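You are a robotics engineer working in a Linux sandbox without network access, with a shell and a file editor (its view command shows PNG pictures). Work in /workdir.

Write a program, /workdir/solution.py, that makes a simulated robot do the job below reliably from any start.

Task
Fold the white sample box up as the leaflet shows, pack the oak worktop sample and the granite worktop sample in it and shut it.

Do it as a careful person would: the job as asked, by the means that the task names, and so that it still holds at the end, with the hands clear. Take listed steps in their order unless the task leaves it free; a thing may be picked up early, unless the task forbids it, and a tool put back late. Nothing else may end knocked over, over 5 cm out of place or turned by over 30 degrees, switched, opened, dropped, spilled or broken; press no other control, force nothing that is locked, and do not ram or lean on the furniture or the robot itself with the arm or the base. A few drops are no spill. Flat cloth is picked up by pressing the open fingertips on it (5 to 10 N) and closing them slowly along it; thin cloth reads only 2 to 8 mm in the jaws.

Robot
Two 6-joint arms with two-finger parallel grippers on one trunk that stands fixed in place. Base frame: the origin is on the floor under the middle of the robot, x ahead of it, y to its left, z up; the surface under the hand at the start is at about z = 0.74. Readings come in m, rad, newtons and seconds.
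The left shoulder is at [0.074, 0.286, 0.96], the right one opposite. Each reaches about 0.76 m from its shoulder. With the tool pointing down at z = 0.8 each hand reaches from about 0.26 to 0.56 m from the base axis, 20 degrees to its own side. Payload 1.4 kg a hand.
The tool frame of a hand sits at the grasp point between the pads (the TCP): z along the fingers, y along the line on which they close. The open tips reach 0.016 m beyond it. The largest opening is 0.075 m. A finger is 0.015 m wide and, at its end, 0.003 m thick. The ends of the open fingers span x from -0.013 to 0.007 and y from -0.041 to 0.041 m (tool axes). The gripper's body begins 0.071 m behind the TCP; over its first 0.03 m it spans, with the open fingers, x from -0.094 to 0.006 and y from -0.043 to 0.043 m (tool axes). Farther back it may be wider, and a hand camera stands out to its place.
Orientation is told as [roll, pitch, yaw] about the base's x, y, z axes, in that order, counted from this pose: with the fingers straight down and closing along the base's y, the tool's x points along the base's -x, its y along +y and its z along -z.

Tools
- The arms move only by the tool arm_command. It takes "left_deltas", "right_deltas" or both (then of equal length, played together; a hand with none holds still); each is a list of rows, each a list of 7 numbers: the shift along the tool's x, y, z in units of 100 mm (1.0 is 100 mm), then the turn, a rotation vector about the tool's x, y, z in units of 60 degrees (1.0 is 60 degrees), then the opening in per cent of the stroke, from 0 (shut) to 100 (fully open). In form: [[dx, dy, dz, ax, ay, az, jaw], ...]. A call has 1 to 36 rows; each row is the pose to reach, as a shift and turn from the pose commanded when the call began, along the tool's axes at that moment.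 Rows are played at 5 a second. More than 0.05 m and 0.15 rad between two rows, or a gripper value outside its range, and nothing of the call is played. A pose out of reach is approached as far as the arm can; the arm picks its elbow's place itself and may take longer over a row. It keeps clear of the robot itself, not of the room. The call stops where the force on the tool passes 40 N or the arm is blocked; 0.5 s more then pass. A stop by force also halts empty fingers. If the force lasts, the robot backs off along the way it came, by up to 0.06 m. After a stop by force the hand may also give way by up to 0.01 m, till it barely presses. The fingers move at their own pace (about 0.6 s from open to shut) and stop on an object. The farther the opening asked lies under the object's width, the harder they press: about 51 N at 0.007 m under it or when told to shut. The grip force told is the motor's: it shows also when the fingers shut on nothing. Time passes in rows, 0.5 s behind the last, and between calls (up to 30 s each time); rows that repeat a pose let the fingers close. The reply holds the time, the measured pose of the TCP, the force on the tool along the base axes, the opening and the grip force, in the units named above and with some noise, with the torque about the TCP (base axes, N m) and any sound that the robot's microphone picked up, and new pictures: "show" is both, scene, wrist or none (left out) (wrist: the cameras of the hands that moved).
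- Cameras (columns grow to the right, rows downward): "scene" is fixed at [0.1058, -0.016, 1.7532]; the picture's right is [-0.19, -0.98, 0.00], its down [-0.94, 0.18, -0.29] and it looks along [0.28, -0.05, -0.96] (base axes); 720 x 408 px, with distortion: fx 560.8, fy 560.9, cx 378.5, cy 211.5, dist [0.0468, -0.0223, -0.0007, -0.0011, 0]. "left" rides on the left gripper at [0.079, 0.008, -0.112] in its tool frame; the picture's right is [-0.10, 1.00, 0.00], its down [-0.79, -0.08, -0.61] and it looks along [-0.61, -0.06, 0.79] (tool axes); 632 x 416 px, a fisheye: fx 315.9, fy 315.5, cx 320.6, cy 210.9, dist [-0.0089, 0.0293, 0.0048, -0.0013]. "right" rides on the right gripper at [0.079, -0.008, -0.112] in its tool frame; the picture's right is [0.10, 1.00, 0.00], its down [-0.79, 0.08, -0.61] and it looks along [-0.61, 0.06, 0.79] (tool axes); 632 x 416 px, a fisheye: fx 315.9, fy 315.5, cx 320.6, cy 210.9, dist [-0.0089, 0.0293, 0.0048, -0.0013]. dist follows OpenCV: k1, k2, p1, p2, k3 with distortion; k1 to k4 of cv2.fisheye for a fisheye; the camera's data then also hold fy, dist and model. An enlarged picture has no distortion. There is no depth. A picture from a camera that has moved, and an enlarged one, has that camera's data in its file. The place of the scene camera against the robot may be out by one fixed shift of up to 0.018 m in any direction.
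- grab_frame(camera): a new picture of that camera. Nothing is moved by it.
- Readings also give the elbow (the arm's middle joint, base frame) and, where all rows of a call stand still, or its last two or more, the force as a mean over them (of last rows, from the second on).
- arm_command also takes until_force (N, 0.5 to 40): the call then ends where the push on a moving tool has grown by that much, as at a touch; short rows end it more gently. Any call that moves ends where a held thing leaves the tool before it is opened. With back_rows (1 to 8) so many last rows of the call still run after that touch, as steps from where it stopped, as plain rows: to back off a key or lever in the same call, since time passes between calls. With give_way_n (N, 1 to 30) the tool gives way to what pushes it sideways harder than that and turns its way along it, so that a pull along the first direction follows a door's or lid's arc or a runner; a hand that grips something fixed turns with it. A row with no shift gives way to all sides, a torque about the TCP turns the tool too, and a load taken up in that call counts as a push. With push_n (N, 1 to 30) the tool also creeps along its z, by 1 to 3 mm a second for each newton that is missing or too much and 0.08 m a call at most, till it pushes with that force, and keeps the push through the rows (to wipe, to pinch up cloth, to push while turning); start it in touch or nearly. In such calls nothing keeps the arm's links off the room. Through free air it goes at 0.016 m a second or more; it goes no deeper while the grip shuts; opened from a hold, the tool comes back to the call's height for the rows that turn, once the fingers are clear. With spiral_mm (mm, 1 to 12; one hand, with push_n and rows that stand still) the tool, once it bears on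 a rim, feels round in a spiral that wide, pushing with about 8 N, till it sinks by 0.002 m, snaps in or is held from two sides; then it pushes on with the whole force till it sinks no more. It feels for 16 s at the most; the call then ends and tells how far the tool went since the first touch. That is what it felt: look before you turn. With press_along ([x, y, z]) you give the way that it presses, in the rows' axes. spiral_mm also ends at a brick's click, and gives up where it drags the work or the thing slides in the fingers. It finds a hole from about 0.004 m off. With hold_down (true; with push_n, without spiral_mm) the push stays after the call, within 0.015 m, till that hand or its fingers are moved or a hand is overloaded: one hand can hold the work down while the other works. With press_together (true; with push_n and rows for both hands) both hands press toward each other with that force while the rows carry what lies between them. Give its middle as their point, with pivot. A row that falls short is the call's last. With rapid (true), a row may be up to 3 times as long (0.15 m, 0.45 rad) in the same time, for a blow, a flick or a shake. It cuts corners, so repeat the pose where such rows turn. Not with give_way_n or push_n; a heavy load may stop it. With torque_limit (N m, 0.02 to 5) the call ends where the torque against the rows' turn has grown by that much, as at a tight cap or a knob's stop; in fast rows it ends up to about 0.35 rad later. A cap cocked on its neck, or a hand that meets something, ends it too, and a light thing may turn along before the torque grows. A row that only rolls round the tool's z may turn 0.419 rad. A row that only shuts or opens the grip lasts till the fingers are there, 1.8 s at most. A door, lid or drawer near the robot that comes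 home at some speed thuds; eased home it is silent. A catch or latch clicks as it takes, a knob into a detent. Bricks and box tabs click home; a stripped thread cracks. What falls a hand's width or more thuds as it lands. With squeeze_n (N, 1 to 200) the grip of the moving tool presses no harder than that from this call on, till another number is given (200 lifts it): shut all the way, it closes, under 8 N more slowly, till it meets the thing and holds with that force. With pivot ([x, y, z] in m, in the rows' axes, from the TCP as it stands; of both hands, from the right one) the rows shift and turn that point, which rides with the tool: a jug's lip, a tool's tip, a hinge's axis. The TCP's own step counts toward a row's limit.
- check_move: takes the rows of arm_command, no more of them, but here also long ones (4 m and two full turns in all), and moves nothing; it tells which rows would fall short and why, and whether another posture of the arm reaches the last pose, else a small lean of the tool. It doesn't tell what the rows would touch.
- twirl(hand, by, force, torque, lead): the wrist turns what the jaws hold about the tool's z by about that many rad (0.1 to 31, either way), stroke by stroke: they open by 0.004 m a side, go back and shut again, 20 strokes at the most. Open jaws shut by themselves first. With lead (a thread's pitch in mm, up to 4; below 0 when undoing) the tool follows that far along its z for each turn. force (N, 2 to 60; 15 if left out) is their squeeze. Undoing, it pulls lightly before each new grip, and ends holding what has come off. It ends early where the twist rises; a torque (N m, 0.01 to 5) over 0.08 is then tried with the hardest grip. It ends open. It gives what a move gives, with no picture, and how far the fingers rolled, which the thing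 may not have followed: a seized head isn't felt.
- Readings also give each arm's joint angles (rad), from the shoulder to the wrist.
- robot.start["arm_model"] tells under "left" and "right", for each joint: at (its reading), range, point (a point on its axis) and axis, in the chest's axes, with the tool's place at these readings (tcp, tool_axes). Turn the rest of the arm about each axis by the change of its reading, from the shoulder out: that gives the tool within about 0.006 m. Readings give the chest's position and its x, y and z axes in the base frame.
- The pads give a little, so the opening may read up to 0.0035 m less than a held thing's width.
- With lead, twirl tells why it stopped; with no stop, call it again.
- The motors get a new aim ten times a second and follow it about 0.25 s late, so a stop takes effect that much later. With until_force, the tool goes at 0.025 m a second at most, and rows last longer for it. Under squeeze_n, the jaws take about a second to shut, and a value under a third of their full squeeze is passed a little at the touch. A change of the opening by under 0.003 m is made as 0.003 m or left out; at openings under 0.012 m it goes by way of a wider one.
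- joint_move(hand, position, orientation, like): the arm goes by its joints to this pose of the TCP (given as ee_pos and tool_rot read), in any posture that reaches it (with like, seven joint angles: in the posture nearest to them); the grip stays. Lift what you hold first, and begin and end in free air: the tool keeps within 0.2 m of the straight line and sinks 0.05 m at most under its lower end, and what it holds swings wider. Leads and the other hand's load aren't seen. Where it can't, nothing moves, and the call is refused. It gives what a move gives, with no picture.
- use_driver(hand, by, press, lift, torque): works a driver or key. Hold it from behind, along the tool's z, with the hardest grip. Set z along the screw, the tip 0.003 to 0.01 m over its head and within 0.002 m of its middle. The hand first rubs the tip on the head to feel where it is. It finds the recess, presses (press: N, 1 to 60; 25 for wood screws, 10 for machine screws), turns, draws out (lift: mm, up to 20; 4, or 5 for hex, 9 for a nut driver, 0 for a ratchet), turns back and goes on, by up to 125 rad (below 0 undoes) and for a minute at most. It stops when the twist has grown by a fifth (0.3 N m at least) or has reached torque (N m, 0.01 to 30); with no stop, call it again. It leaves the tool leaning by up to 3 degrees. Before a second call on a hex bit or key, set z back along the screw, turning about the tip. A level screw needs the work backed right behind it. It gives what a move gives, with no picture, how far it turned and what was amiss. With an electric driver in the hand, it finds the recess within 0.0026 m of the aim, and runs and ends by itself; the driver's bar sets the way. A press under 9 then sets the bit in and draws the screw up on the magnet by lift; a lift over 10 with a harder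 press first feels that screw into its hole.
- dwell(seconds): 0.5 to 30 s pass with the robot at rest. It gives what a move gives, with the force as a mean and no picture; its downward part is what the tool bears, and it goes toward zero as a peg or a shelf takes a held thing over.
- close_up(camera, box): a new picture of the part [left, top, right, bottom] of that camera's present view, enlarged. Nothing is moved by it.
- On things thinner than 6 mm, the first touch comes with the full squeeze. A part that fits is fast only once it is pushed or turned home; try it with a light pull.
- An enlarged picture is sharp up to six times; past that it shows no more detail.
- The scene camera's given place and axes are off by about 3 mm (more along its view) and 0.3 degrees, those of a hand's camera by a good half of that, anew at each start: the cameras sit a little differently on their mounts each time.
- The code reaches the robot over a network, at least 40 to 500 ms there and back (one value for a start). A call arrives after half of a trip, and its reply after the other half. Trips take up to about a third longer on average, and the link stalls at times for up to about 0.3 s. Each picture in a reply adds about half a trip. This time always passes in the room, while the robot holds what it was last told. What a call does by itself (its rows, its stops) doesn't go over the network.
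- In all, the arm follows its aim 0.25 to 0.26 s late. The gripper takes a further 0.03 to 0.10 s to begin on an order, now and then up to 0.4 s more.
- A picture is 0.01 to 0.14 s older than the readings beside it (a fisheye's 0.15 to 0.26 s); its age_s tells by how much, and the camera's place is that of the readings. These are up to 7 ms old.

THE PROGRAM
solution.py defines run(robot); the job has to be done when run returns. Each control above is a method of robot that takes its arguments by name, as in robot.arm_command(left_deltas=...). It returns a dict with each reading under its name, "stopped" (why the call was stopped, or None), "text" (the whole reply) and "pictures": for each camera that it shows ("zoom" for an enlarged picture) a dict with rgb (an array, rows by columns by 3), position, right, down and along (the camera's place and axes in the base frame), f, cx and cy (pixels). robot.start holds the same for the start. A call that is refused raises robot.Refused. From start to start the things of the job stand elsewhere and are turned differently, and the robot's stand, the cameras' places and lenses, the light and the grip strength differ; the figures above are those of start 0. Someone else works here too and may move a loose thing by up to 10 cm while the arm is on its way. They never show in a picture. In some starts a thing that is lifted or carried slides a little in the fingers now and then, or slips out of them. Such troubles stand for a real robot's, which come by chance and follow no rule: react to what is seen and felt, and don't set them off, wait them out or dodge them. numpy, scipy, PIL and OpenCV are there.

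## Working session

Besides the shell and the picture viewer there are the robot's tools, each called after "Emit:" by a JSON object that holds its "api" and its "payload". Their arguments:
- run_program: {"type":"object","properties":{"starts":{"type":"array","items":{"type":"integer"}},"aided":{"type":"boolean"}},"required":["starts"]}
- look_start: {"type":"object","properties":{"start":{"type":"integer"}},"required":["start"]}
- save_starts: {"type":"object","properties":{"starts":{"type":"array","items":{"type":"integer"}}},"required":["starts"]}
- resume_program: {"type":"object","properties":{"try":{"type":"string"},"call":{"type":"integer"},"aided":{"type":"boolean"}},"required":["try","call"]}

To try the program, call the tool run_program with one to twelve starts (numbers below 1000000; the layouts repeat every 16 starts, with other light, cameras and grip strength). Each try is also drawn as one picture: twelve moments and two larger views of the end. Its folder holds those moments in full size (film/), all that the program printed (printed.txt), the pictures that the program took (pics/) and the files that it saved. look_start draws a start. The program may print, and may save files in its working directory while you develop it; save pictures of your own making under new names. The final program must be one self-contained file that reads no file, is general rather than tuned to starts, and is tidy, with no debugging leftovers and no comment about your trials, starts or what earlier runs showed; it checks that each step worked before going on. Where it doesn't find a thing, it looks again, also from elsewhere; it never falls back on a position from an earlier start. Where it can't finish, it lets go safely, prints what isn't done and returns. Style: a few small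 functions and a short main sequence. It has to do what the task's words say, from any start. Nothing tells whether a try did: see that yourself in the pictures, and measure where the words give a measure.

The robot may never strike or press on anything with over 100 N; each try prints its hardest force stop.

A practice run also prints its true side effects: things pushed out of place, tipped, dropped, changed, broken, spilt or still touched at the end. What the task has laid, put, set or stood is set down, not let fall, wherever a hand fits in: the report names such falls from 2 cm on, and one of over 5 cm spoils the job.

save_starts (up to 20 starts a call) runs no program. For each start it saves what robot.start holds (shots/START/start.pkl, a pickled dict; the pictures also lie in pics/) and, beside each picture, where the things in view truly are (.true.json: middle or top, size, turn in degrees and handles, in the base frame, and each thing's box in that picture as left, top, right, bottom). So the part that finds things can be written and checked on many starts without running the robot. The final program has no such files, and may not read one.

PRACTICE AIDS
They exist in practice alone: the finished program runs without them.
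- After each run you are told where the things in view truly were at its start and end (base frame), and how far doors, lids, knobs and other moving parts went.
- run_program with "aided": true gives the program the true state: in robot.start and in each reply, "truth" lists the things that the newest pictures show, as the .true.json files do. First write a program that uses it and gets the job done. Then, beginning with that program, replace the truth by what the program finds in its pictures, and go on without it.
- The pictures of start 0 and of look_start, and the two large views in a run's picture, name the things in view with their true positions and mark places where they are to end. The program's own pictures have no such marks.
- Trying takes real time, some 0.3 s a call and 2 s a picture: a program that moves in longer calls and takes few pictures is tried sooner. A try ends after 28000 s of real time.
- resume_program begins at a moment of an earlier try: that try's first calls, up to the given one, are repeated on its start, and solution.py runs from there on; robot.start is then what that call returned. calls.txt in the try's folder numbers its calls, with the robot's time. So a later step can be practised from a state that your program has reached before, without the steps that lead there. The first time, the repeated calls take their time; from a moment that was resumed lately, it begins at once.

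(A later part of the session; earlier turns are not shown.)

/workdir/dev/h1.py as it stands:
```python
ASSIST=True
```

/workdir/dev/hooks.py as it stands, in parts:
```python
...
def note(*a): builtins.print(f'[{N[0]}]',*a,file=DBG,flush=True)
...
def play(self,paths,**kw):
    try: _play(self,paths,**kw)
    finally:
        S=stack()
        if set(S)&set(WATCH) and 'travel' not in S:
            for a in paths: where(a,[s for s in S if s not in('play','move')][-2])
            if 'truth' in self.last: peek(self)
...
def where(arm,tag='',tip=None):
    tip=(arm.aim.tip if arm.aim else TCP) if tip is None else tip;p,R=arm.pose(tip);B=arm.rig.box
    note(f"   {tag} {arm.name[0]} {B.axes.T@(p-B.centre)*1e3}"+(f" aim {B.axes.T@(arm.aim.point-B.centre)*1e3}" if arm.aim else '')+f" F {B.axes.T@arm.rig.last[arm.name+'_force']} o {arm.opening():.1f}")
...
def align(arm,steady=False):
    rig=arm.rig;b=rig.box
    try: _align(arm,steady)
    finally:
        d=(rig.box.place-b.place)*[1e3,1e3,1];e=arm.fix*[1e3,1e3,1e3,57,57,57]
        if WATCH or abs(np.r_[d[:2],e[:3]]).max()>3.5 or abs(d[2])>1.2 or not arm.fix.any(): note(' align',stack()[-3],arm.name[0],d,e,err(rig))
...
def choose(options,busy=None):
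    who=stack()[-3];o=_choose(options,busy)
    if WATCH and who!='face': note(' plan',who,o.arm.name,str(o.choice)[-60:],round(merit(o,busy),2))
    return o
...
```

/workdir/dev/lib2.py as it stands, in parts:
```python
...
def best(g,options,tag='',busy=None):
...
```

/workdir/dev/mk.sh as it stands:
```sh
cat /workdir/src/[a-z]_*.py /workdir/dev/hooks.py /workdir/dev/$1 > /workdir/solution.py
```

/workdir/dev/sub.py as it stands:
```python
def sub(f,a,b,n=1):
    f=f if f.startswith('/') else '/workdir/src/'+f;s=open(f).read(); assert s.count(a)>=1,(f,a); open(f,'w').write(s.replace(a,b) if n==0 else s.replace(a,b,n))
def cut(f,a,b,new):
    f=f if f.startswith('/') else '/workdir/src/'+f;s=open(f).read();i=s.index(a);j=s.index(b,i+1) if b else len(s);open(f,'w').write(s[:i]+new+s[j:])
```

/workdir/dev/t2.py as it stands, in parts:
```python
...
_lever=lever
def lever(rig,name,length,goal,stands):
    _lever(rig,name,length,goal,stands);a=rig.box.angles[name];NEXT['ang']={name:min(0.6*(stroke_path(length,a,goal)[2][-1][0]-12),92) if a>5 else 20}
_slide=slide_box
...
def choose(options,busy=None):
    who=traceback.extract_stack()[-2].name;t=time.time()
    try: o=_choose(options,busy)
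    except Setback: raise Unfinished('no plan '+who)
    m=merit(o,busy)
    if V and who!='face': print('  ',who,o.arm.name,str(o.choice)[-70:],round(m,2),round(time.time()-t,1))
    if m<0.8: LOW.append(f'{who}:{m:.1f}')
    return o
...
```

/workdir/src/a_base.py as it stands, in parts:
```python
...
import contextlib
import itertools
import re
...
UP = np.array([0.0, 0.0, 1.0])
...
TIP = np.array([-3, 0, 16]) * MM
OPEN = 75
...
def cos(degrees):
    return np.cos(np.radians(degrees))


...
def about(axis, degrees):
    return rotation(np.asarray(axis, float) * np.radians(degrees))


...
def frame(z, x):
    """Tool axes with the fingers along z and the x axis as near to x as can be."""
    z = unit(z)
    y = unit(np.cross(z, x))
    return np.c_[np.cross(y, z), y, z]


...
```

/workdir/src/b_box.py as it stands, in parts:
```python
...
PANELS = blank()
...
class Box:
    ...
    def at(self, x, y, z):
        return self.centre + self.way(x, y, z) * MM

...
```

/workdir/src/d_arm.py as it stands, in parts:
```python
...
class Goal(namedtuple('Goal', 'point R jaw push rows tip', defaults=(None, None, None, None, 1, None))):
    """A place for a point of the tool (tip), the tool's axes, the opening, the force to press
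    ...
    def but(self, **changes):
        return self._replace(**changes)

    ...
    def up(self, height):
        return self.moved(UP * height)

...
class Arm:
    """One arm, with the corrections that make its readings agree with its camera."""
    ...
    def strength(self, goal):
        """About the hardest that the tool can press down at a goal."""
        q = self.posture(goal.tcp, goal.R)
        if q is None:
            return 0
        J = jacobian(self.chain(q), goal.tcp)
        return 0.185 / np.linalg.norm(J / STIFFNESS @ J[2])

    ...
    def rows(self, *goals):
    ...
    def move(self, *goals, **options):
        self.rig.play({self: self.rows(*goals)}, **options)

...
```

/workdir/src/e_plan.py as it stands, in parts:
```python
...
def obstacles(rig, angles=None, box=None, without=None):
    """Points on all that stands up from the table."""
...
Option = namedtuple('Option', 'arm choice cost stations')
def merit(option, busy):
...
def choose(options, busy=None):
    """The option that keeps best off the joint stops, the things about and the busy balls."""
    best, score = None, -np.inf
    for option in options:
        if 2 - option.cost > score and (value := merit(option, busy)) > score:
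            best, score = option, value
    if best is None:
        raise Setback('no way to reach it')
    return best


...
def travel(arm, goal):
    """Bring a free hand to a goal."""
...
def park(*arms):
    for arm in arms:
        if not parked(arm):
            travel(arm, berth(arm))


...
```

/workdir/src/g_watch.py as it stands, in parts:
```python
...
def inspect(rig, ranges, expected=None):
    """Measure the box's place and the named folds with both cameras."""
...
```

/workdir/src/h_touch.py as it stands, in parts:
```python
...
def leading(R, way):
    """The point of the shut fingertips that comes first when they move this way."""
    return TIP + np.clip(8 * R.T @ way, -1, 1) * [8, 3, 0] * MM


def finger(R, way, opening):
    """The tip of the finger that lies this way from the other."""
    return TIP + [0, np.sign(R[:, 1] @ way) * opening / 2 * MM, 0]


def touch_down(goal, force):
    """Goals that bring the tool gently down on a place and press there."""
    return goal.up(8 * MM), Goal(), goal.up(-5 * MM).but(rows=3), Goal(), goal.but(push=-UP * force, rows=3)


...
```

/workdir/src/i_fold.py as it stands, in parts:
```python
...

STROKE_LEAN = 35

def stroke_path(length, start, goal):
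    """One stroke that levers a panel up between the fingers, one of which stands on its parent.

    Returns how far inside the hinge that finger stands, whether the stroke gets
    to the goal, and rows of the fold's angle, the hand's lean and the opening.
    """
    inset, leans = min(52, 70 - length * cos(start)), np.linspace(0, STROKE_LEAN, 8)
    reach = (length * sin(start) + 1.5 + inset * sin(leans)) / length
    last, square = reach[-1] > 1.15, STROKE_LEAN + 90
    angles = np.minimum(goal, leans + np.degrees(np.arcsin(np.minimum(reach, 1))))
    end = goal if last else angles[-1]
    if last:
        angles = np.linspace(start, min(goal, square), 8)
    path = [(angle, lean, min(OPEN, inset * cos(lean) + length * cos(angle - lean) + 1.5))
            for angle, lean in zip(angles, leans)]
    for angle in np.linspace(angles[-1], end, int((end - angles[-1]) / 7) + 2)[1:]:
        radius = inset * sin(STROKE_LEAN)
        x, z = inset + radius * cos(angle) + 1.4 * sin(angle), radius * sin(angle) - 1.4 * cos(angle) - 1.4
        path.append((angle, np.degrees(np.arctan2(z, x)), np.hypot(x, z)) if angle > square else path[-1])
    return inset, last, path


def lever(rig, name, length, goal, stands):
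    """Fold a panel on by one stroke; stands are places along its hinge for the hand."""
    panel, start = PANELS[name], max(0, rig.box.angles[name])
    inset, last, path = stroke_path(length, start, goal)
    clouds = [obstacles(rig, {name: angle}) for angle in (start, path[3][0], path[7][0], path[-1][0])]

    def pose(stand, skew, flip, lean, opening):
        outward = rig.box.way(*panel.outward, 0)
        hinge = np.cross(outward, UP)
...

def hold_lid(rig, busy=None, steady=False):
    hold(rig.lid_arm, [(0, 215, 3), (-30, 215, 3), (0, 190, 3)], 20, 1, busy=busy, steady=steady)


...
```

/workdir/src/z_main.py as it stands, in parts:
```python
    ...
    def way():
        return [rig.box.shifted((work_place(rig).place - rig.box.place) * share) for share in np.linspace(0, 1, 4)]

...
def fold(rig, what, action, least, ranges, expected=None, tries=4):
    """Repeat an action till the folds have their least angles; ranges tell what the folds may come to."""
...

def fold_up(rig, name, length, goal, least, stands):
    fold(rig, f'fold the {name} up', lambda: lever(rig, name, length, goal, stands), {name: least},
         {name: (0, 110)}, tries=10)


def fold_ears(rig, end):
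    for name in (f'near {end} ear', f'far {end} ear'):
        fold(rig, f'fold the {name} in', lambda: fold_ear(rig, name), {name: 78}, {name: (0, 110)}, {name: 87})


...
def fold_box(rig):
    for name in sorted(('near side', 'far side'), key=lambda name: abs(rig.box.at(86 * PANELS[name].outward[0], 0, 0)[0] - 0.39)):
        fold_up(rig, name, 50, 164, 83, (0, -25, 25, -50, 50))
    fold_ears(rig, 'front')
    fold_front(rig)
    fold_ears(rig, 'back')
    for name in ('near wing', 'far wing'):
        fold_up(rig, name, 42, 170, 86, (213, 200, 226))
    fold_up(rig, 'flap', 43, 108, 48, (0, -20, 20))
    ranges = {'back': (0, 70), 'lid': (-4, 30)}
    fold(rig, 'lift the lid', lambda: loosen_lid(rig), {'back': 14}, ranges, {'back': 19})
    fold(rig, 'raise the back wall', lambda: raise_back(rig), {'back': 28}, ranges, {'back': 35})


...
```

View /workdir/runs/088_start8/film.png

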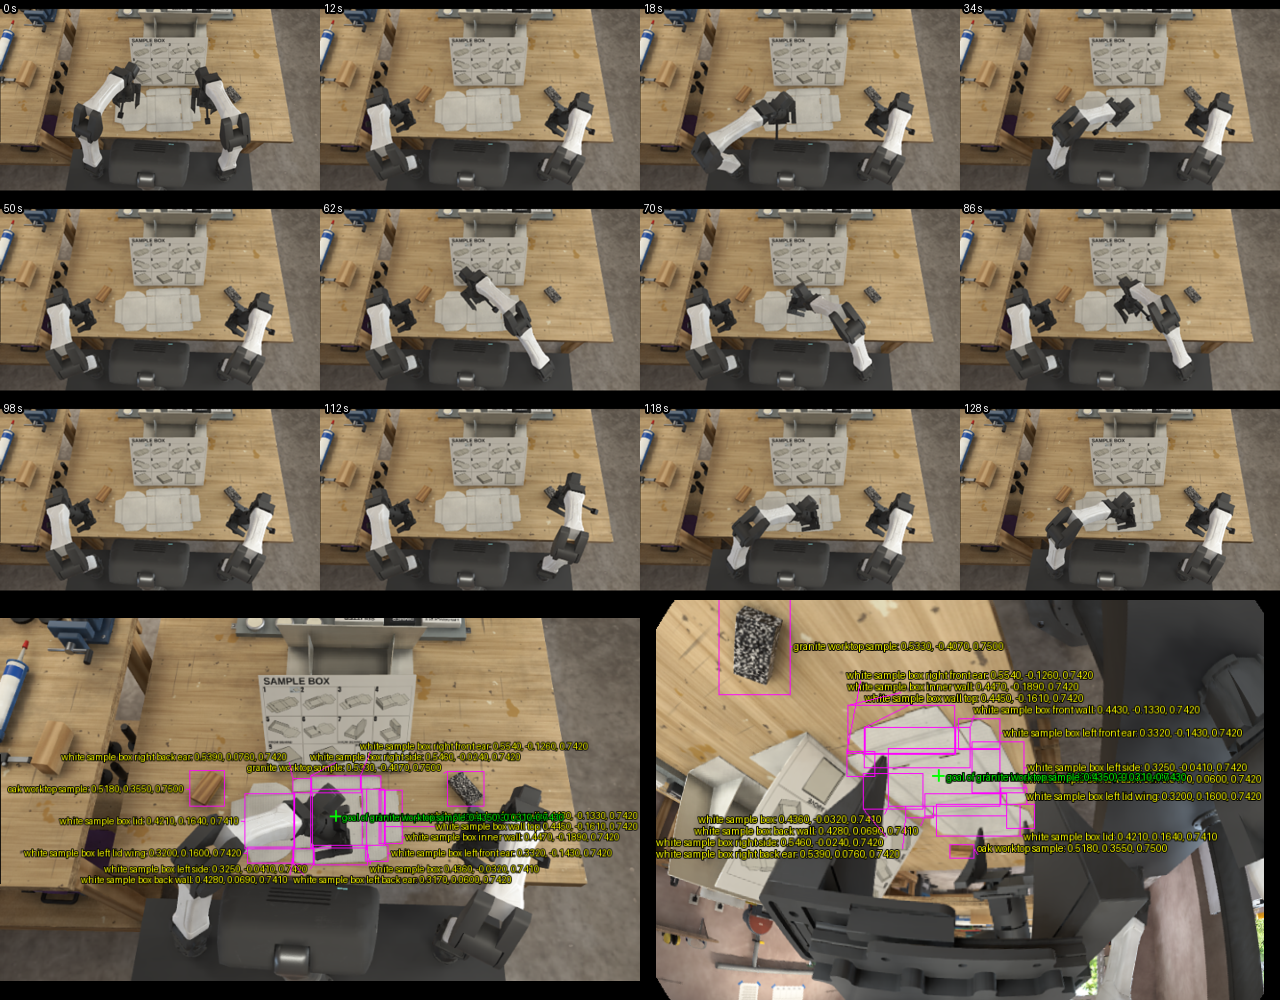

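```bash
cd /workdir/dev && cat > h2.py <<'EOF'
FROM=('088_start8',48);WATCH=()
def split(self,*goals,**o):
    for g in goals:
        self.rig.play({self:self.rows(g)},**o);where(self);note(self.rig.last[self.name+'_grasp_force'],self.rig.last[self.name+'_ft_torque'])
def main(rig):
    Arm.move=split;lever(rig,'near side',50,164,(0,-25,25,-50,50));inspect(rig,{'near side':(0,110)})
EOF
sh mk.sh h2.py; ls ../runs/088_start8
```

```text
calls.txt
dbg.txt
film
film.png
log.pkl
pics
printed.txt
solution.py
views.pkl
```

Emit:
{"api": "resume_program", "payload": {"try": "088_start8", "call": 48, "aided": true}}

```text
start 8: the program ran to its end; ended at 151 s after 27 calls; force stops 0; side effects: none; picture: runs/089_start8/film.png
truly, at the start (base frame, m): white sample box middle [0.435, -0.031, 0.741], turned 4.0 degrees; oak worktop sample middle [0.518, 0.355, 0.75], turned 154.0 degrees; white sample box inside top [0.435, -0.03, 0.743], turned 4.0 degrees; granite worktop sample middle [0.533, -0.407, 0.75], turned 36.0 degrees; white sample box left lid wing middle [0.321, 0.162, 0.741], turned to 0.0 degrees (shut 90.0, open 0.0); white sample box left front ear middle [0.331, -0.141, 0.741], turned to -0.0 degrees (shut 90.0, open 0.0); white sample box lid middle [0.421, 0.165, 0.741], turned to 0.0 degrees (shut 90.0, open 0.0); white sample box lid flap middle [0.415, 0.257, 0.741], turned to 0.0 degrees (shut 90.0, open 0.0); white sample box inner wall middle [0.446, -0.188, 0.741], turned to 0.0 degrees (shut 90.0, open 0.0); white sample box wall top middle [0.444, -0.16, 0.741], turned to -0.0 degrees (shut 90.0, open 0.0); white sample box left back ear middle [0.317, 0.061, 0.741], turned to 0.0 degrees (shut 90.0, open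 0.0); white sample box back wall middle [0.428, 0.07, 0.741], turned to -0.0 degrees (shut 90.0, open 0.0); white sample box front wall middle [0.442, -0.132, 0.741], turned to -0.0 degrees (shut 90.0, open 0.0); white sample box left side middle [0.324, -0.039, 0.741], turned to 0.0 degrees (shut 90.0, open 0.0); white sample box right lid wing middle [0.521, 0.176, 0.741], turned to 0.0 degrees (shut 90.0, open 0.0); white sample box right back ear middle [0.539, 0.077, 0.741], turned to 0.0 degrees (shut 90.0, open 0.0)
truly, at the end (base frame, m): white sample box middle [0.431, -0.032, 0.741], turned 4.0 degrees; oak worktop sample middle [0.518, 0.355, 0.75], turned 154.0 degrees; white sample box inside top [0.431, -0.03, 0.743], turned 4.0 degrees; granite worktop sample middle [0.533, -0.407, 0.75], turned 36.0 degrees; white sample box left side middle [0.322, -0.039, 0.751], turned to 23.3 degrees (shut 90.0, open 0.0); white sample box left back ear middle [0.316, 0.062, 0.751], turned to 0.1 degrees (shut 90.0, open 0.0); white sample box left front ear middle [0.329, -0.141, 0.751], turned to 0.0 degrees (shut 90.0, open 0.0); white sample box back wall middle [0.424, 0.069, 0.742], turned to 0.1 degrees (shut 90.0, open 0.0); white sample box left lid wing middle [0.317, 0.162, 0.742], turned to 0.0 degrees (shut 90.0, open 0.0); white sample box front wall middle [0.438, -0.133, 0.742], turned to 0.1 degrees (shut 90.0, open 0.0); white sample box wall top middle [0.44, -0.16, 0.742], turned to -0.0 degrees (shut 90.0, open 0.0); white sample box lid middle [0.418, 0.165, 0.742], turned to -0.1 degrees (shut 90.0, open 0.0); white sample box inner wall middle [0.442, -0.188, 0.742], turned to -0.0 degrees (shut 90.0, open 0.0); white sample box right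 side middle [0.542, -0.024, 0.742], turned to 0.0 degrees (shut 90.0, open 0.0); white sample box right back ear middle [0.535, 0.076, 0.742], turned to 0.3 degrees (shut 90.0, open 0.0); white sample box right front ear middle [0.549, -0.126, 0.742], turned to 0.0 degrees (shut 90.0, open 0.0)
truly, parts that move: white sample box left lid wing turns from 90 (shut) to 0 (open) degrees: 0 at the start, 0 to 0 on the way, 0 at the end; white sample box left front ear turns from 90 (shut) to 0 (open) degrees: -0 at the start, -0 to -0 on the way, 0 at the end; white sample box lid turns from 90 (shut) to 0 (open) degrees: 0 at the start, -0.1 to 0 on the way, -0.1 at the end; white sample box lid flap turns from 90 (shut) to 0 (open) degrees: 0 at the start, 0 to 0 on the way, 0 at the end; white sample box inner wall turns from 90 (shut) to 0 (open) degrees: 0 at the start, 0 to 0 on the way, -0 at the end; white sample box wall top turns from 90 (shut) to 0 (open) degrees: -0 at the start, -0 to -0 on the way, -0 at the end; white sample box left back ear turns from 90 (shut) to 0 (open) degrees: 0 at the start, 0 to 0.1 on the way, 0.1 at the end; white sample box back wall turns from 90 (shut) to 0 (open) degrees: -0 at the start, -0 to 0.1 on the way, 0.1 at the end
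```

```bash
cd /workdir/runs; cat 089_start8/dbg.txt | cut -c1-200 | paste - - | cut -c1-170
```

```text
[51]     l [-69.1   1.7   8.9] aim [-66.4  -0.   11. ] F [ 0.6 -0.6  1.8] o 75.0	[51] 0.0 [0.07, 0.04, 0.0]
[52]     l [-67.1  -0.7  10.8] aim [-66.4  -0.   11. ] F [-0.2 -0.9 -0.3] o 75.0	[52] 0.1 [0.01, 0.06, -0.01]
[53]     l [-67.6   1.    4.2] aim [-66.4  -0.   -2. ] F [-1.9  3.2  7. ] o 75.0	[53] 0.2 [0.14, 0.18, -0.11]
[54]     l [-68.9  -0.3   4.7] aim [-66.4  -0.   -2. ] F [0.5 2.1 8.5] o 75.0	[54] 0.0 [0.1, 0.34, -0.11]
[55]     l [-70.5   5.3   1.2] aim [-66.4  -0.    3. ] F [ 0.5 -0.8  9.4] o 74.8	[55] 0.0 [-0.09, 0.22, 0.05]
[56]     l [-73.6   8.1  -3.2] aim [-66.4  -0.    3. ] F [-0.4  0.5 24.2] o 74.6	[56] 0.0 [0.02, -0.41, 0.12]
[57]     l [-72.   10.2  -2.6] aim [-66.4  -0.    3. ] F [-0.  -2.1 20.9] o 65.0	[57] 5.9 [-0.01, -0.15, -0.04]
[58]     l [-70.3   8.3  -1.4] aim [-66.4  -0.    3. ] F [-5.2  1.2 22.3] o 64.3	[58] 11.1 [0.11, -0.97, 0.2]
[59]     l [-69.9   8.3  -1.5] aim [-66.4  -0.    3. ] F [-5.8 -0.7 23.3] o 63.8	[59] 9.1 [0.09, -0.99, 0.25]
[60]     l [-69.1   7.5  -1.2] aim [-66.4  -0.    3. ] F [-6.4  0.1 22.7] o 63.4	[60] 6.4 [0.08, -1.0, 0.24]
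[61]     l [-68.2   6.6  -0.9] aim [-66.4  -0.    3. ] F [-3.4 -1.  22. ] o 62.6	[61] 9.3 [0.17, -0.8, 0.14]
[62]     l [-67.9   6.4  -1.1] aim [-66.4  -0.    3. ] F [-6.2  0.3 22.2] o 62.0	[62] 6.0 [0.12, -0.83, 0.07]
[63]     l [-67.5   6.1  -1.2] aim [-66.4  -0.    3. ] F [-4.1 -0.6 22. ] o 60.9	[63] 8.2 [0.12, -0.7, 0.03]
[64]     l [-67.5   5.9  -1.2] aim [-66.4  -0.    3. ] F [-5.8 -0.6 22.6] o 59.6	[64] 7.9 [0.18, -0.5, 0.02]
[65]     l [-67.7   5.7  -1.5] aim [-66.4  -0.    3. ] F [-4.4  0.8 22.6] o 58.0	[65] 7.2 [0.1, -0.34, 0.07]
[66]     l [-67.3   5.5  -0.9] aim [-66.4  -0.    3. ] F [-4.7 -0.2 20.1] o 58.0	[66] 6.7 [0.07, -0.25, 0.07]
[67]     l [-67.4   5.6  -1.3] aim [-66.4  -0.    3. ] F [-4.6 -0.4 20.1] o 58.0	[67] 7.1 [0.12, -0.31, -0.01]
[68]     l [-71.3   5.7   0.6] aim [-66.4  -0.    3. ] F [ 0.1 -1.3 20. ] o 64.7	[68] 0.0 [0.06, -0.33, -0.02]
[69]     l [-72.9   4.4   2.5] aim [-66.4  -0.    3. ] F [-1.   1.5 12.4] o 74.3	[69] 0.1 [0.05, -0.37, 0.02]
[70]     l [-72.4   4.5   4.1] aim [-66.4  -0.    3. ] F [-3.   1.2  7.2] o 74.6	[70] 0.0 [0.06, -0.05, 0.07]
[71]     l [-73.    3.3   6. ] aim [-66.4  -0.    3. ] F [ 5.6 -1.7  0.6] o 74.8	[71] 0.0 [0.03, -0.05, 0.02]
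[72]     l [-66.9  -1.4  62.8] aim [-66.4  -0.   63. ] F [-0.6  1.2 -1.7] o 75.0	[72] 0.2 [-0.09, 0.04, 0.01]
[75] see ns=22/23 moved [-3.1 -0.5  0. ] err [1.5 3. ] -0.2 0.94 0.98	[75] real 36
```

```bash
cd /workdir/dev && python3 - <<'EOF'
from sub import *
sub('e_plan.py',"    return best\n","    return best._replace(cost=2 - score)\n")
cut('i_fold.py','def lever(','def hold_lid(','''def stroke_goal(box, name, inset, stand, skew, flip, lean, opening):
    """The pose of a stroke, given by the fingertip that stands inside the hinge."""
    panel = PANELS[name]
    outward = box.way(*panel.outward, 0)
    hinge = np.cross(outward, UP)
    R = about(hinge, lean) @ about(outward, skew) @ frame(-UP, flip * hinge)
    foot = np.array(panel.outward) * (panel.hinge - inset) + np.abs(panel.outward[::-1]) * stand
    return Goal(box.at(*foot, 3), R, tip=finger(R, -outward, opening + 2) + (leading(R, -UP) - TIP) * [1, 0, 0])


def plan_stroke(rig, name, start):
    crease = CREASES[name.split()[-1]]
    inset, _, path = stroke_path(crease, start)
    clouds = [obstacles(rig, {name: angle}) for angle in (start, path[3][0], path[7][0], path[-1][0])]

    def options():
        for stand, skew, flip in itertools.product(crease.stands, (0, -10, 10, -20, 20, -30, 30), (1, -1)):
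            pose = functools.partial(stroke_goal, rig.box, name, inset, stand, skew, flip)
            first, leaning = pose(0, OPEN), [pose(*path[k][1:]) for k in (3, 7, -1)]
            stations = [(first.up(0.065), clouds[0]), *zip([first, *leaning], clouds),
                        (pose(STROKE_LEAN, OPEN).up(0.03), clouds[0])]
            for arm in rig.arms:
                cost = max(0, 22 - arm.strength(leaning[1])) / 10 + abs(skew) / 60 + abs(stand - crease.stands[0]) / 400
                yield Option(arm, (inset, stand, skew, flip), cost, stations)

    return choose(options())


def lever(rig, name):
    """Fold a panel on by one stroke."""
    crease, start = CREASES[name.split()[-1]], max(0, rig.box.angles[name])
    inset, last, path = stroke_path(crease, start)
    arm, choice = plan_stroke(rig, name, start)[:2]
    flat = start < 6

    def pose(lean, opening):
        return stroke_goal(rig.box, name, *choice, lean, opening)

    park(arm.other)
    travel(arm, pose(-3.5 * flat, OPEN).up(0.065).but(jaw=OPEN))
    align(arm)
    press, inward = -22 * UP, rig.box.way(*PANELS[name].outward, 0) * (-2.5 if flat else -2)
    arm.move(*touch_down(pose(-3.5 * flat, OPEN), 13), Goal(push=press, rows=3))
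    pinch = 0 if last else 15 if flat else 8
    opening = min(OPEN, inset + crease.length * cos(start) + 1.5)
    goals = [pose(-3.5 * flat, opening).but(jaw=opening - pinch, push=press + inward),
             pose(0.5 * flat, opening).but(push=press + inward, rows=8 if flat else 1)]
    goals += [pose(lean, gap).but(jaw=gap - pinch, push=press + inward * (1 + (angle > 110)))
              for angle, lean, gap in path[1:]]
    free = pose(STROKE_LEAN, OPEN).but(jaw=OPEN)
    goals += [Goal(push=press + inward, rows=3), pose(*path[7][1:]).but(jaw=path[7][2], push=press, rows=3),
              free.but(push=0.6 * press, rows=4), Goal(push=0.3 * press, rows=2), Goal(rows=2), free.up(0.03),
              pose(STROKE_LEAN / 2, OPEN).up(0.065)]
    arm.move(*goals, squeeze_n=24 if last else 9)


''')
cut('i_fold.py','STROKE_LEAN = 35','    inset, leans =','''# A panel that is levered up: its length, how far it is bent, the least angle that it
# must spring back to, and places along its hinge where the hand may stand.
Crease = namedtuple('Crease', 'length goal least stands')
CREASES = {'side': Crease(50, 164, 83, (0, -25, 25, -50, 50)), 'wing': Crease(42, 170, 86, (213, 200, 226)),
           'flap': Crease(43, 108, 48, (0, -20, 20))}
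STROKE_LEAN = 35


def stroke_path(crease, start):
    """One stroke that levers a panel up between the fingers, one of which stands on its parent.

    Returns how far inside the hinge that finger stands, whether the stroke gets
    to the goal, and rows of the fold's angle, the hand's lean and the opening.
    """
    length, goal = crease[:2]
''')
sub('a_base.py','import itertools','import functools\nimport itertools')
cut('z_main.py','def fold_up(','def fold_ears(','''def fold_up(rig, name):
    fold(rig, f'fold the {name} up', lambda: lever(rig, name), {name: CREASES[name.split()[-1]].least},
         {name: (0, 110)}, tries=10)


def fold_sides(rig):
    """Begin with the side that is easier to reach where the box happens to lie."""
    def trouble(name):
        try:
            return max(plan_stroke(rig, name, angle).cost for angle in (0, 60)) - rig.box.angles[name]
        except Setback:
            return np.inf

    for name in sorted(('near side', 'far side'), key=trouble):
        fold_up(rig, name)


''')
cut('z_main.py',"    for name in sorted(('near side', 'far side'), key=lambda name: abs(","    fold_ears(rig, 'front')","    fold_sides(rig)\n")
cut('z_main.py',"    for name in ('near wing', 'far wing'):","    ranges = {'back'","    for name in ('near wing', 'far wing', 'flap'):\n        fold_up(rig, name)\n")
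sub('/workdir/dev/t2.py','def lever(rig,name,length,goal,stands):\n    _lever(rig,name,length,goal,stands)','def lever(rig,name):\n    _lever(rig,name)')
sub('/workdir/dev/t2.py','stroke_path(length,a,goal)','stroke_path(CREASES[name.split()[-1]],a)')
sub('/workdir/dev/t2.py','m=merit(o,busy)','m=2-o.cost')
sub('/workdir/dev/hooks.py','round(merit(o,busy),2)','round(2-o.cost,2)')
EOF
python3 t2.py [1,10] v | cut -c1-150 | grep -v 'plan_stroke' | head -20; sh mk.sh h1.py
```

```text
   plan_carry right 0. ]), height=0, cost=np.float64(0.21310401497365689)), 180, 180, -15) 1.31 0.2
   slide_box right ('near side', (-122, 30), (1, 0), 0, 1) 1.94 0.1
   fold_ear right (0, ('near front ear', (-130, -117.3), (1, 0), 0, -1)) 1.85 0.0
   hold left ((0, 215, 3), 15, 0, 0) 1.96 0.1
   fold_ear right (0, ('far front ear', (130, -117.3), (-1, 0), -15, -1)) 0.81 0.1
   hold left ((0, 215, 3), 15, 0, 0) 1.96 0.1
   crease_front right ('inner', (0, -175), (0, 1), -25, -1) 1.53 0.0
   reach_under_front left ('near side', (-127, 10), (1, 0), 0, -1) 1.94 0.0
   hold left ((0, 215, 3), 15, 0, 270) 1.96 0.1
   roll_front right (0, -1) 1.96 0.1
   hold left ((0, 215, 3), 15, 0, 0) 1.96 0.1
   hold right ((0, -72.5, 52), 0, 0, 90) 1.93 0.0
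   fold_ear left (14, ('near back ear', (-130, 117.3), (1, 0), 0, 1)) 0.75 0.1
   hold right ((45, -73, 52), 45, 0, 90) 1.71 0.1
1 no plan fold_ear ['fold_ears', 'fold', 'ensure', 'prepared_action', '<lambda>', 'fold_ear', 'choose'] ['granite>[0.45, -0.45]', 'fold_ear:0.8'] 170 
fold the far side up: a pose is out of reach; looking again
```

Emit:
{"api": "run_program", "payload": {"starts": [8,3], "aided": true}}

```text
start 8: the program ran to its end; ended at 369 s after 130 calls; force stops 0; side effects: none; picture: runs/090_start8/film.png
truly, at the start (base frame, m): white sample box middle [0.435, -0.031, 0.741], turned 4.0 degrees; oak worktop sample middle [0.518, 0.355, 0.75], turned 154.0 degrees; white sample box inside top [0.435, -0.03, 0.743], turned 4.0 degrees; granite worktop sample middle [0.533, -0.407, 0.75], turned 36.0 degrees; white sample box left lid wing middle [0.321, 0.162, 0.741], turned to 0.0 degrees (shut 90.0, open 0.0); white sample box left front ear middle [0.331, -0.141, 0.741], turned to -0.0 degrees (shut 90.0, open 0.0); white sample box lid middle [0.421, 0.165, 0.741], turned to 0.0 degrees (shut 90.0, open 0.0); white sample box lid flap middle [0.415, 0.257, 0.741], turned to 0.0 degrees (shut 90.0, open 0.0); white sample box inner wall middle [0.446, -0.188, 0.741], turned to 0.0 degrees (shut 90.0, open 0.0); white sample box wall top middle [0.444, -0.16, 0.741], turned to -0.0 degrees (shut 90.0, open 0.0); white sample box left back ear middle [0.317, 0.061, 0.741], turned to 0.0 degrees (shut 90.0, open 0.0); white sample box back wall middle [0.428, 0.07, 0.741], turned to -0.0 degrees (shut 90.0, open 0.0); white sample box front wall middle [0.442, -0.132, 0.741], turned to -0.0 degrees (shut 90.0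, open 0.0); white sample box left side middle [0.324, -0.039, 0.741], turned to 0.0 degrees (shut 90.0, open 0.0); white sample box right lid wing middle [0.521, 0.176, 0.741], turned to 0.0 degrees (shut 90.0, open 0.0); white sample box right back ear middle [0.539, 0.077, 0.741], turned to 0.0 degrees (shut 90.0, open 0.0)
truly, at the end (base frame, m): white sample box middle [0.395, -0.037, 0.741], turned 3.0 degrees; oak worktop sample middle [0.518, 0.355, 0.75], turned 154.0 degrees; white sample box inside top [0.395, -0.035, 0.743], turned 3.0 degrees; granite worktop sample middle [0.533, -0.407, 0.75], turned 36.0 degrees; white sample box left side middle [0.306, -0.042, 0.766], turned to 83.8 degrees (shut 90.0, open 0.0); white sample box left back ear middle [0.301, 0.059, 0.766], turned to -0.5 degrees (shut 90.0, open 0.0); white sample box left front ear middle [0.312, -0.144, 0.766], turned to -0.4 degrees (shut 90.0, open 0.0); white sample box back wall middle [0.39, 0.064, 0.742], turned to 0.1 degrees (shut 90.0, open 0.0); white sample box left lid wing middle [0.284, 0.158, 0.742], turned to 0.0 degrees (shut 90.0, open 0.0); white sample box front wall middle [0.401, -0.138, 0.742], turned to 0.2 degrees (shut 90.0, open 0.0); white sample box lid middle [0.384, 0.16, 0.742], turned to -0.2 degrees (shut 90.0, open 0.0); white sample box wall top middle [0.403, -0.166, 0.742], turned to 0.0 degrees (shut 90.0, open 0.0); white sample box inner wall middle [0.404, -0.193, 0.742], turned to 0.0 degrees (shut 90.0, open 0.0); white sample box right side middle [0.506, -0.03, 0.742], turned to 0.2 degrees (shut 90.0, open 0.0); white sample box right back ear middle [0.501, 0.07, 0.742], turned to 0.2 degrees (shut 90.0, open 0.0); white sample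 box right front ear middle [0.512, -0.133, 0.742], turned to 0.2 degrees (shut 90.0, open 0.0)
truly, parts that move: white sample box left lid wing turns from 90 (shut) to 0 (open) degrees: 0 at the start, 0 to 0.1 on the way, 0 at the end; white sample box left front ear turns from 90 (shut) to 0 (open) degrees: -0 at the start, -0.5 to 0.5 on the way, -0.4 at the end; white sample box lid turns from 90 (shut) to 0 (open) degrees: 0 at the start, -0.2 to 0 on the way, -0.2 at the end; white sample box lid flap turns from 90 (shut) to 0 (open) degrees: 0 at the start, 0 to 0 on the way, 0 at the end; white sample box inner wall turns from 90 (shut) to 0 (open) degrees: 0 at the start, 0 to 0 on the way, 0 at the end; white sample box wall top turns from 90 (shut) to 0 (open) degrees: -0 at the start, -0 to -0 on the way, 0 at the end; white sample box left back ear turns from 90 (shut) to 0 (open) degrees: 0 at the start, -0.5 to 0.3 on the way, -0.5 at the end; white sample box back wall turns from 90 (shut) to 0 (open) degrees: -0 at the start, -0 to 0.2 on the way, 0.1 at the end
[130] END could not fold the near side up

start 3: the program ran to its end; ended at 604 s after 209 calls; force stops 1, the hardest at 40 N; side effects: none; picture: runs/090_start3/film.png
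truly, at the start (base frame, m): white sample box middle [0.449, -0.16, 0.741], turned -8.0 degrees; oak worktop sample middle [0.5, 0.295, 0.75], turned 128.0 degrees; white sample box inside top [0.45, -0.159, 0.743], turned -8.0 degrees; granite worktop sample middle [0.479, -0.438, 0.75], turned 162.0 degrees; white sample box inner wall middle [0.426, -0.315, 0.741], turned to 0.0 degrees (shut 90.0, open 0.0); white sample box left front ear middle [0.325, -0.245, 0.741], turned to -0.0 degrees (shut 90.0, open 0.0); short pine block middle [0.55, 0.68, 0.91], turned -5.0 degrees; white sample box wall top middle [0.431, -0.288, 0.741], turned to -0.0 degrees (shut 90.0, open 0.0); white sample box front wall middle [0.435, -0.26, 0.741], turned to -0.0 degrees (shut 90.0, open 0.0); white sample box lid flap middle [0.492, 0.125, 0.741], turned to 0.0 degrees (shut 90.0, open 0.0); white sample box left lid wing middle [0.379, 0.053, 0.741], turned to 0.0 degrees (shut 90.0, open 0.0); white sample box left side middle [0.339, -0.144, 0.741], turned to 0.0 degrees (shut 90.0, open 0.0)
truly, at the end (base frame, m): white sample box middle [0.393, -0.03, 0.741], turned 2.0 degrees; oak worktop sample middle [0.422, 0.376, 0.75], turned 89.0 degrees; white sample box inside top [0.393, -0.028, 0.743], turned 2.0 degrees; granite worktop sample middle [0.479, -0.438, 0.75], turned 162.0 degrees; white sample box left side middle [0.303, -0.034, 0.766], turned to 81.6 degrees (shut 90.0, open 0.0); white sample box left front ear middle [0.308, -0.136, 0.766], turned to 0.5 degrees (shut 90.0, open 0.0); white sample box left back ear middle [0.3, 0.067, 0.766], turned to 0.5 degrees (shut 90.0, open 0.0); white sample box front wall middle [0.397, -0.131, 0.742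], turned to 0.0 degrees (shut 90.0, open 0.0); white sample box wall top middle [0.398, -0.159, 0.742], turned to -0.1 degrees (shut 90.0, open 0.0); white sample box back wall middle [0.389, 0.071, 0.742], turned to 0.0 degrees (shut 90.0, open 0.0); white sample box inner wall middle [0.399, -0.187, 0.742], turned to 0.0 degrees (shut 90.0, open 0.0); white sample box lid flap middle [0.382, 0.258, 0.741], turned to 0.0 degrees (shut 90.0, open 0.0); white sample box right side middle [0.483, -0.027, 0.766], turned to 81.6 degrees (shut 90.0, open 0.0); white sample box right front ear middle [0.488, -0.129, 0.766], turned to -0.4 degrees (shut 90.0, open 0.0); white sample box left lid wing middle [0.285, 0.166, 0.742], turned to 0.1 degrees (shut 90.0, open 0.0); white sample box right back ear middle [0.479, 0.074, 0.766], turned to -0.4 degrees (shut 90.0, open 0.0)
truly, parts that move: white sample box inner wall turns from 90 (shut) to 0 (open) degrees: 0 at the start, 0 to 0 on the way, 0 at the end; white sample box left front ear turns from 90 (shut) to 0 (open) degrees: -0 at the start, -0.8 to 0.8 on the way, 0.5 at the end; white sample box wall top turns from 90 (shut) to 0 (open) degrees: -0 at the start, -0.1 to -0 on the way, -0.1 at the end; white sample box front wall turns from 90 (shut) to 0 (open) degrees: -0 at the start, -0 to 0.4 on the way, 0 at the end; white sample box lid flap turns from 90 (shut) to 0 (open) degrees: 0 at the start, 0 to 0 on the way, 0 at the end; white sample box left lid wing turns from 90 (shut) to 0 (open) degrees: 0 at the start, 0 to 0.1 on the way, 0.1 at the end; white sample box left side turns from 90 (shut) to 0 (open) degrees: 0 at the start, 0 to 81.6 on the way, 81.6 at the end; white sample box right front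 ear turns from 90 (shut) to 0 (open) degrees: -0 at the start, -0.4 to 0.6 on the way, -0.4 at the end
[51] fold the far side up: stopped in row 7 (right hand): the force on the tool passed its limit at 40 N (the readi
[209] END could not fold the near side up
```

```bash
cd /workdir; ls runs | tail -5; cat runs/090_start8/dbg.txt | tail -80
```

```text
088_start3
088_start8
089_start8
090_start3
090_start8
[42] survey err [1.5 2.1] 0.1 0.2600000000000002 (np.float64(0.5880000000000005), np.float64(-0.23599999999999915), np.float64(0.20800000000000046))
[44] oak [516. 364. 153.] err [-2.  9.] -1
[44] granite none [0.533, -0.407, 0.75]
[47] granite [ 540. -408.   36.] err [ 7. -1.] 0
[56] see ns=19/20 moved [-2.7 -1.1  0.1] err [1.7 2.7] 0.0 0.90 0.96
[63] see ns=33/34 moved [-0.5 -1.9  0.1] err [1.7 2.5] 0.0 0.92 0.98
[71] see ns=48/49 moved [ 0.8 -1.3 -0.1] err [2.8 1.5] 0.0 0.96 0.98
[79] see ns=69/71 moved [ 0.3 -1.5  0.4] err [1.4 2.5] 0.1 0.77 0.77
[86] see ns=74/77 moved [ 0.4 -2.1  0.3] err [1.7 3.1] 0.2 0.83 0.76
[93] see ns=78/80 moved [-0.8 -0.9  0.3] err [1.8 3.1] 0.2 0.87 0.77
[100] see ns=79/81 moved [ 1.2 -3.8  0.1] err [2.  2.6] 0.3 0.87 0.80
[107] see ns=80/83 moved [ 0.3 -3.5  0.1] err [2.1 3.2] 0.4 0.85 0.80
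[116] see  moved [-39.6  -3.8  -1. ] err [0.8 1. ] 0.2 0.86
[123] see ns=81/83 moved [1.1 0.9 0.3] err [1.5 3.3] 0.3 0.88 0.81
[125]  align lever l [ 0.   5.2 -0. ] [-0.   1.5 -0.1  0.2 -0.3  0.1] err [1.6 8.6] 0.3
[130] see ns=81/84 moved [-0.5 -5.3  0. ] err [2.1 3.3] 0.4 0.86 0.80
[130] !! END could not fold the near side up
[130]    fold_up(rig, name)
    ~~~~~~~^^^^^^^^^^^
  File "solution.py", line 1758, in fold_up
    fold(rig, f'fold the {name} up', lambda: lever(rig, name), {name: CREASES[name.split()[-1]].least},
    ~~~~^^^^^^^^^^^^^^^^^^^^^^^^^^^^^^^^^^^^^^^^^^^^^^^^^^^^^^^^^^^^^^^^^^^^^^^^^^^^^^^^^^^^^^^^^^^^^^^
         {name: (0, 110)}, tries=10)
         ^^^^^^^^^^^^^^^^^^^^^^^^^^^
  File "solution.py", line 1753, in fold
    ensure(rig, what, lambda: all(rig.box.angles[name] >= angle for name, angle in least.items()),
    ~~~~~~^^^^^^^^^^^^^^^^^^^^^^^^^^^^^^^^^^^^^^^^^^^^^^^^^^^^^^^^^^^^^^^^^^^^^^^^^^^^^^^^^^^^^^^^
           prepared_action, lambda: inspect(rig, ranges, expected), tries)
           ^^^^^^^^^^^^^^^^^^^^^^^^^^^^^^^^^^^^^^^^^^^^^^^^^^^^^^^^^^^^^^^
  File "solution.py", line 1716, in ensure
    raise Unfinished(f'could not {what}')
<run_path>.Unfinished: could not fold the near side up

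[130] real 342
```

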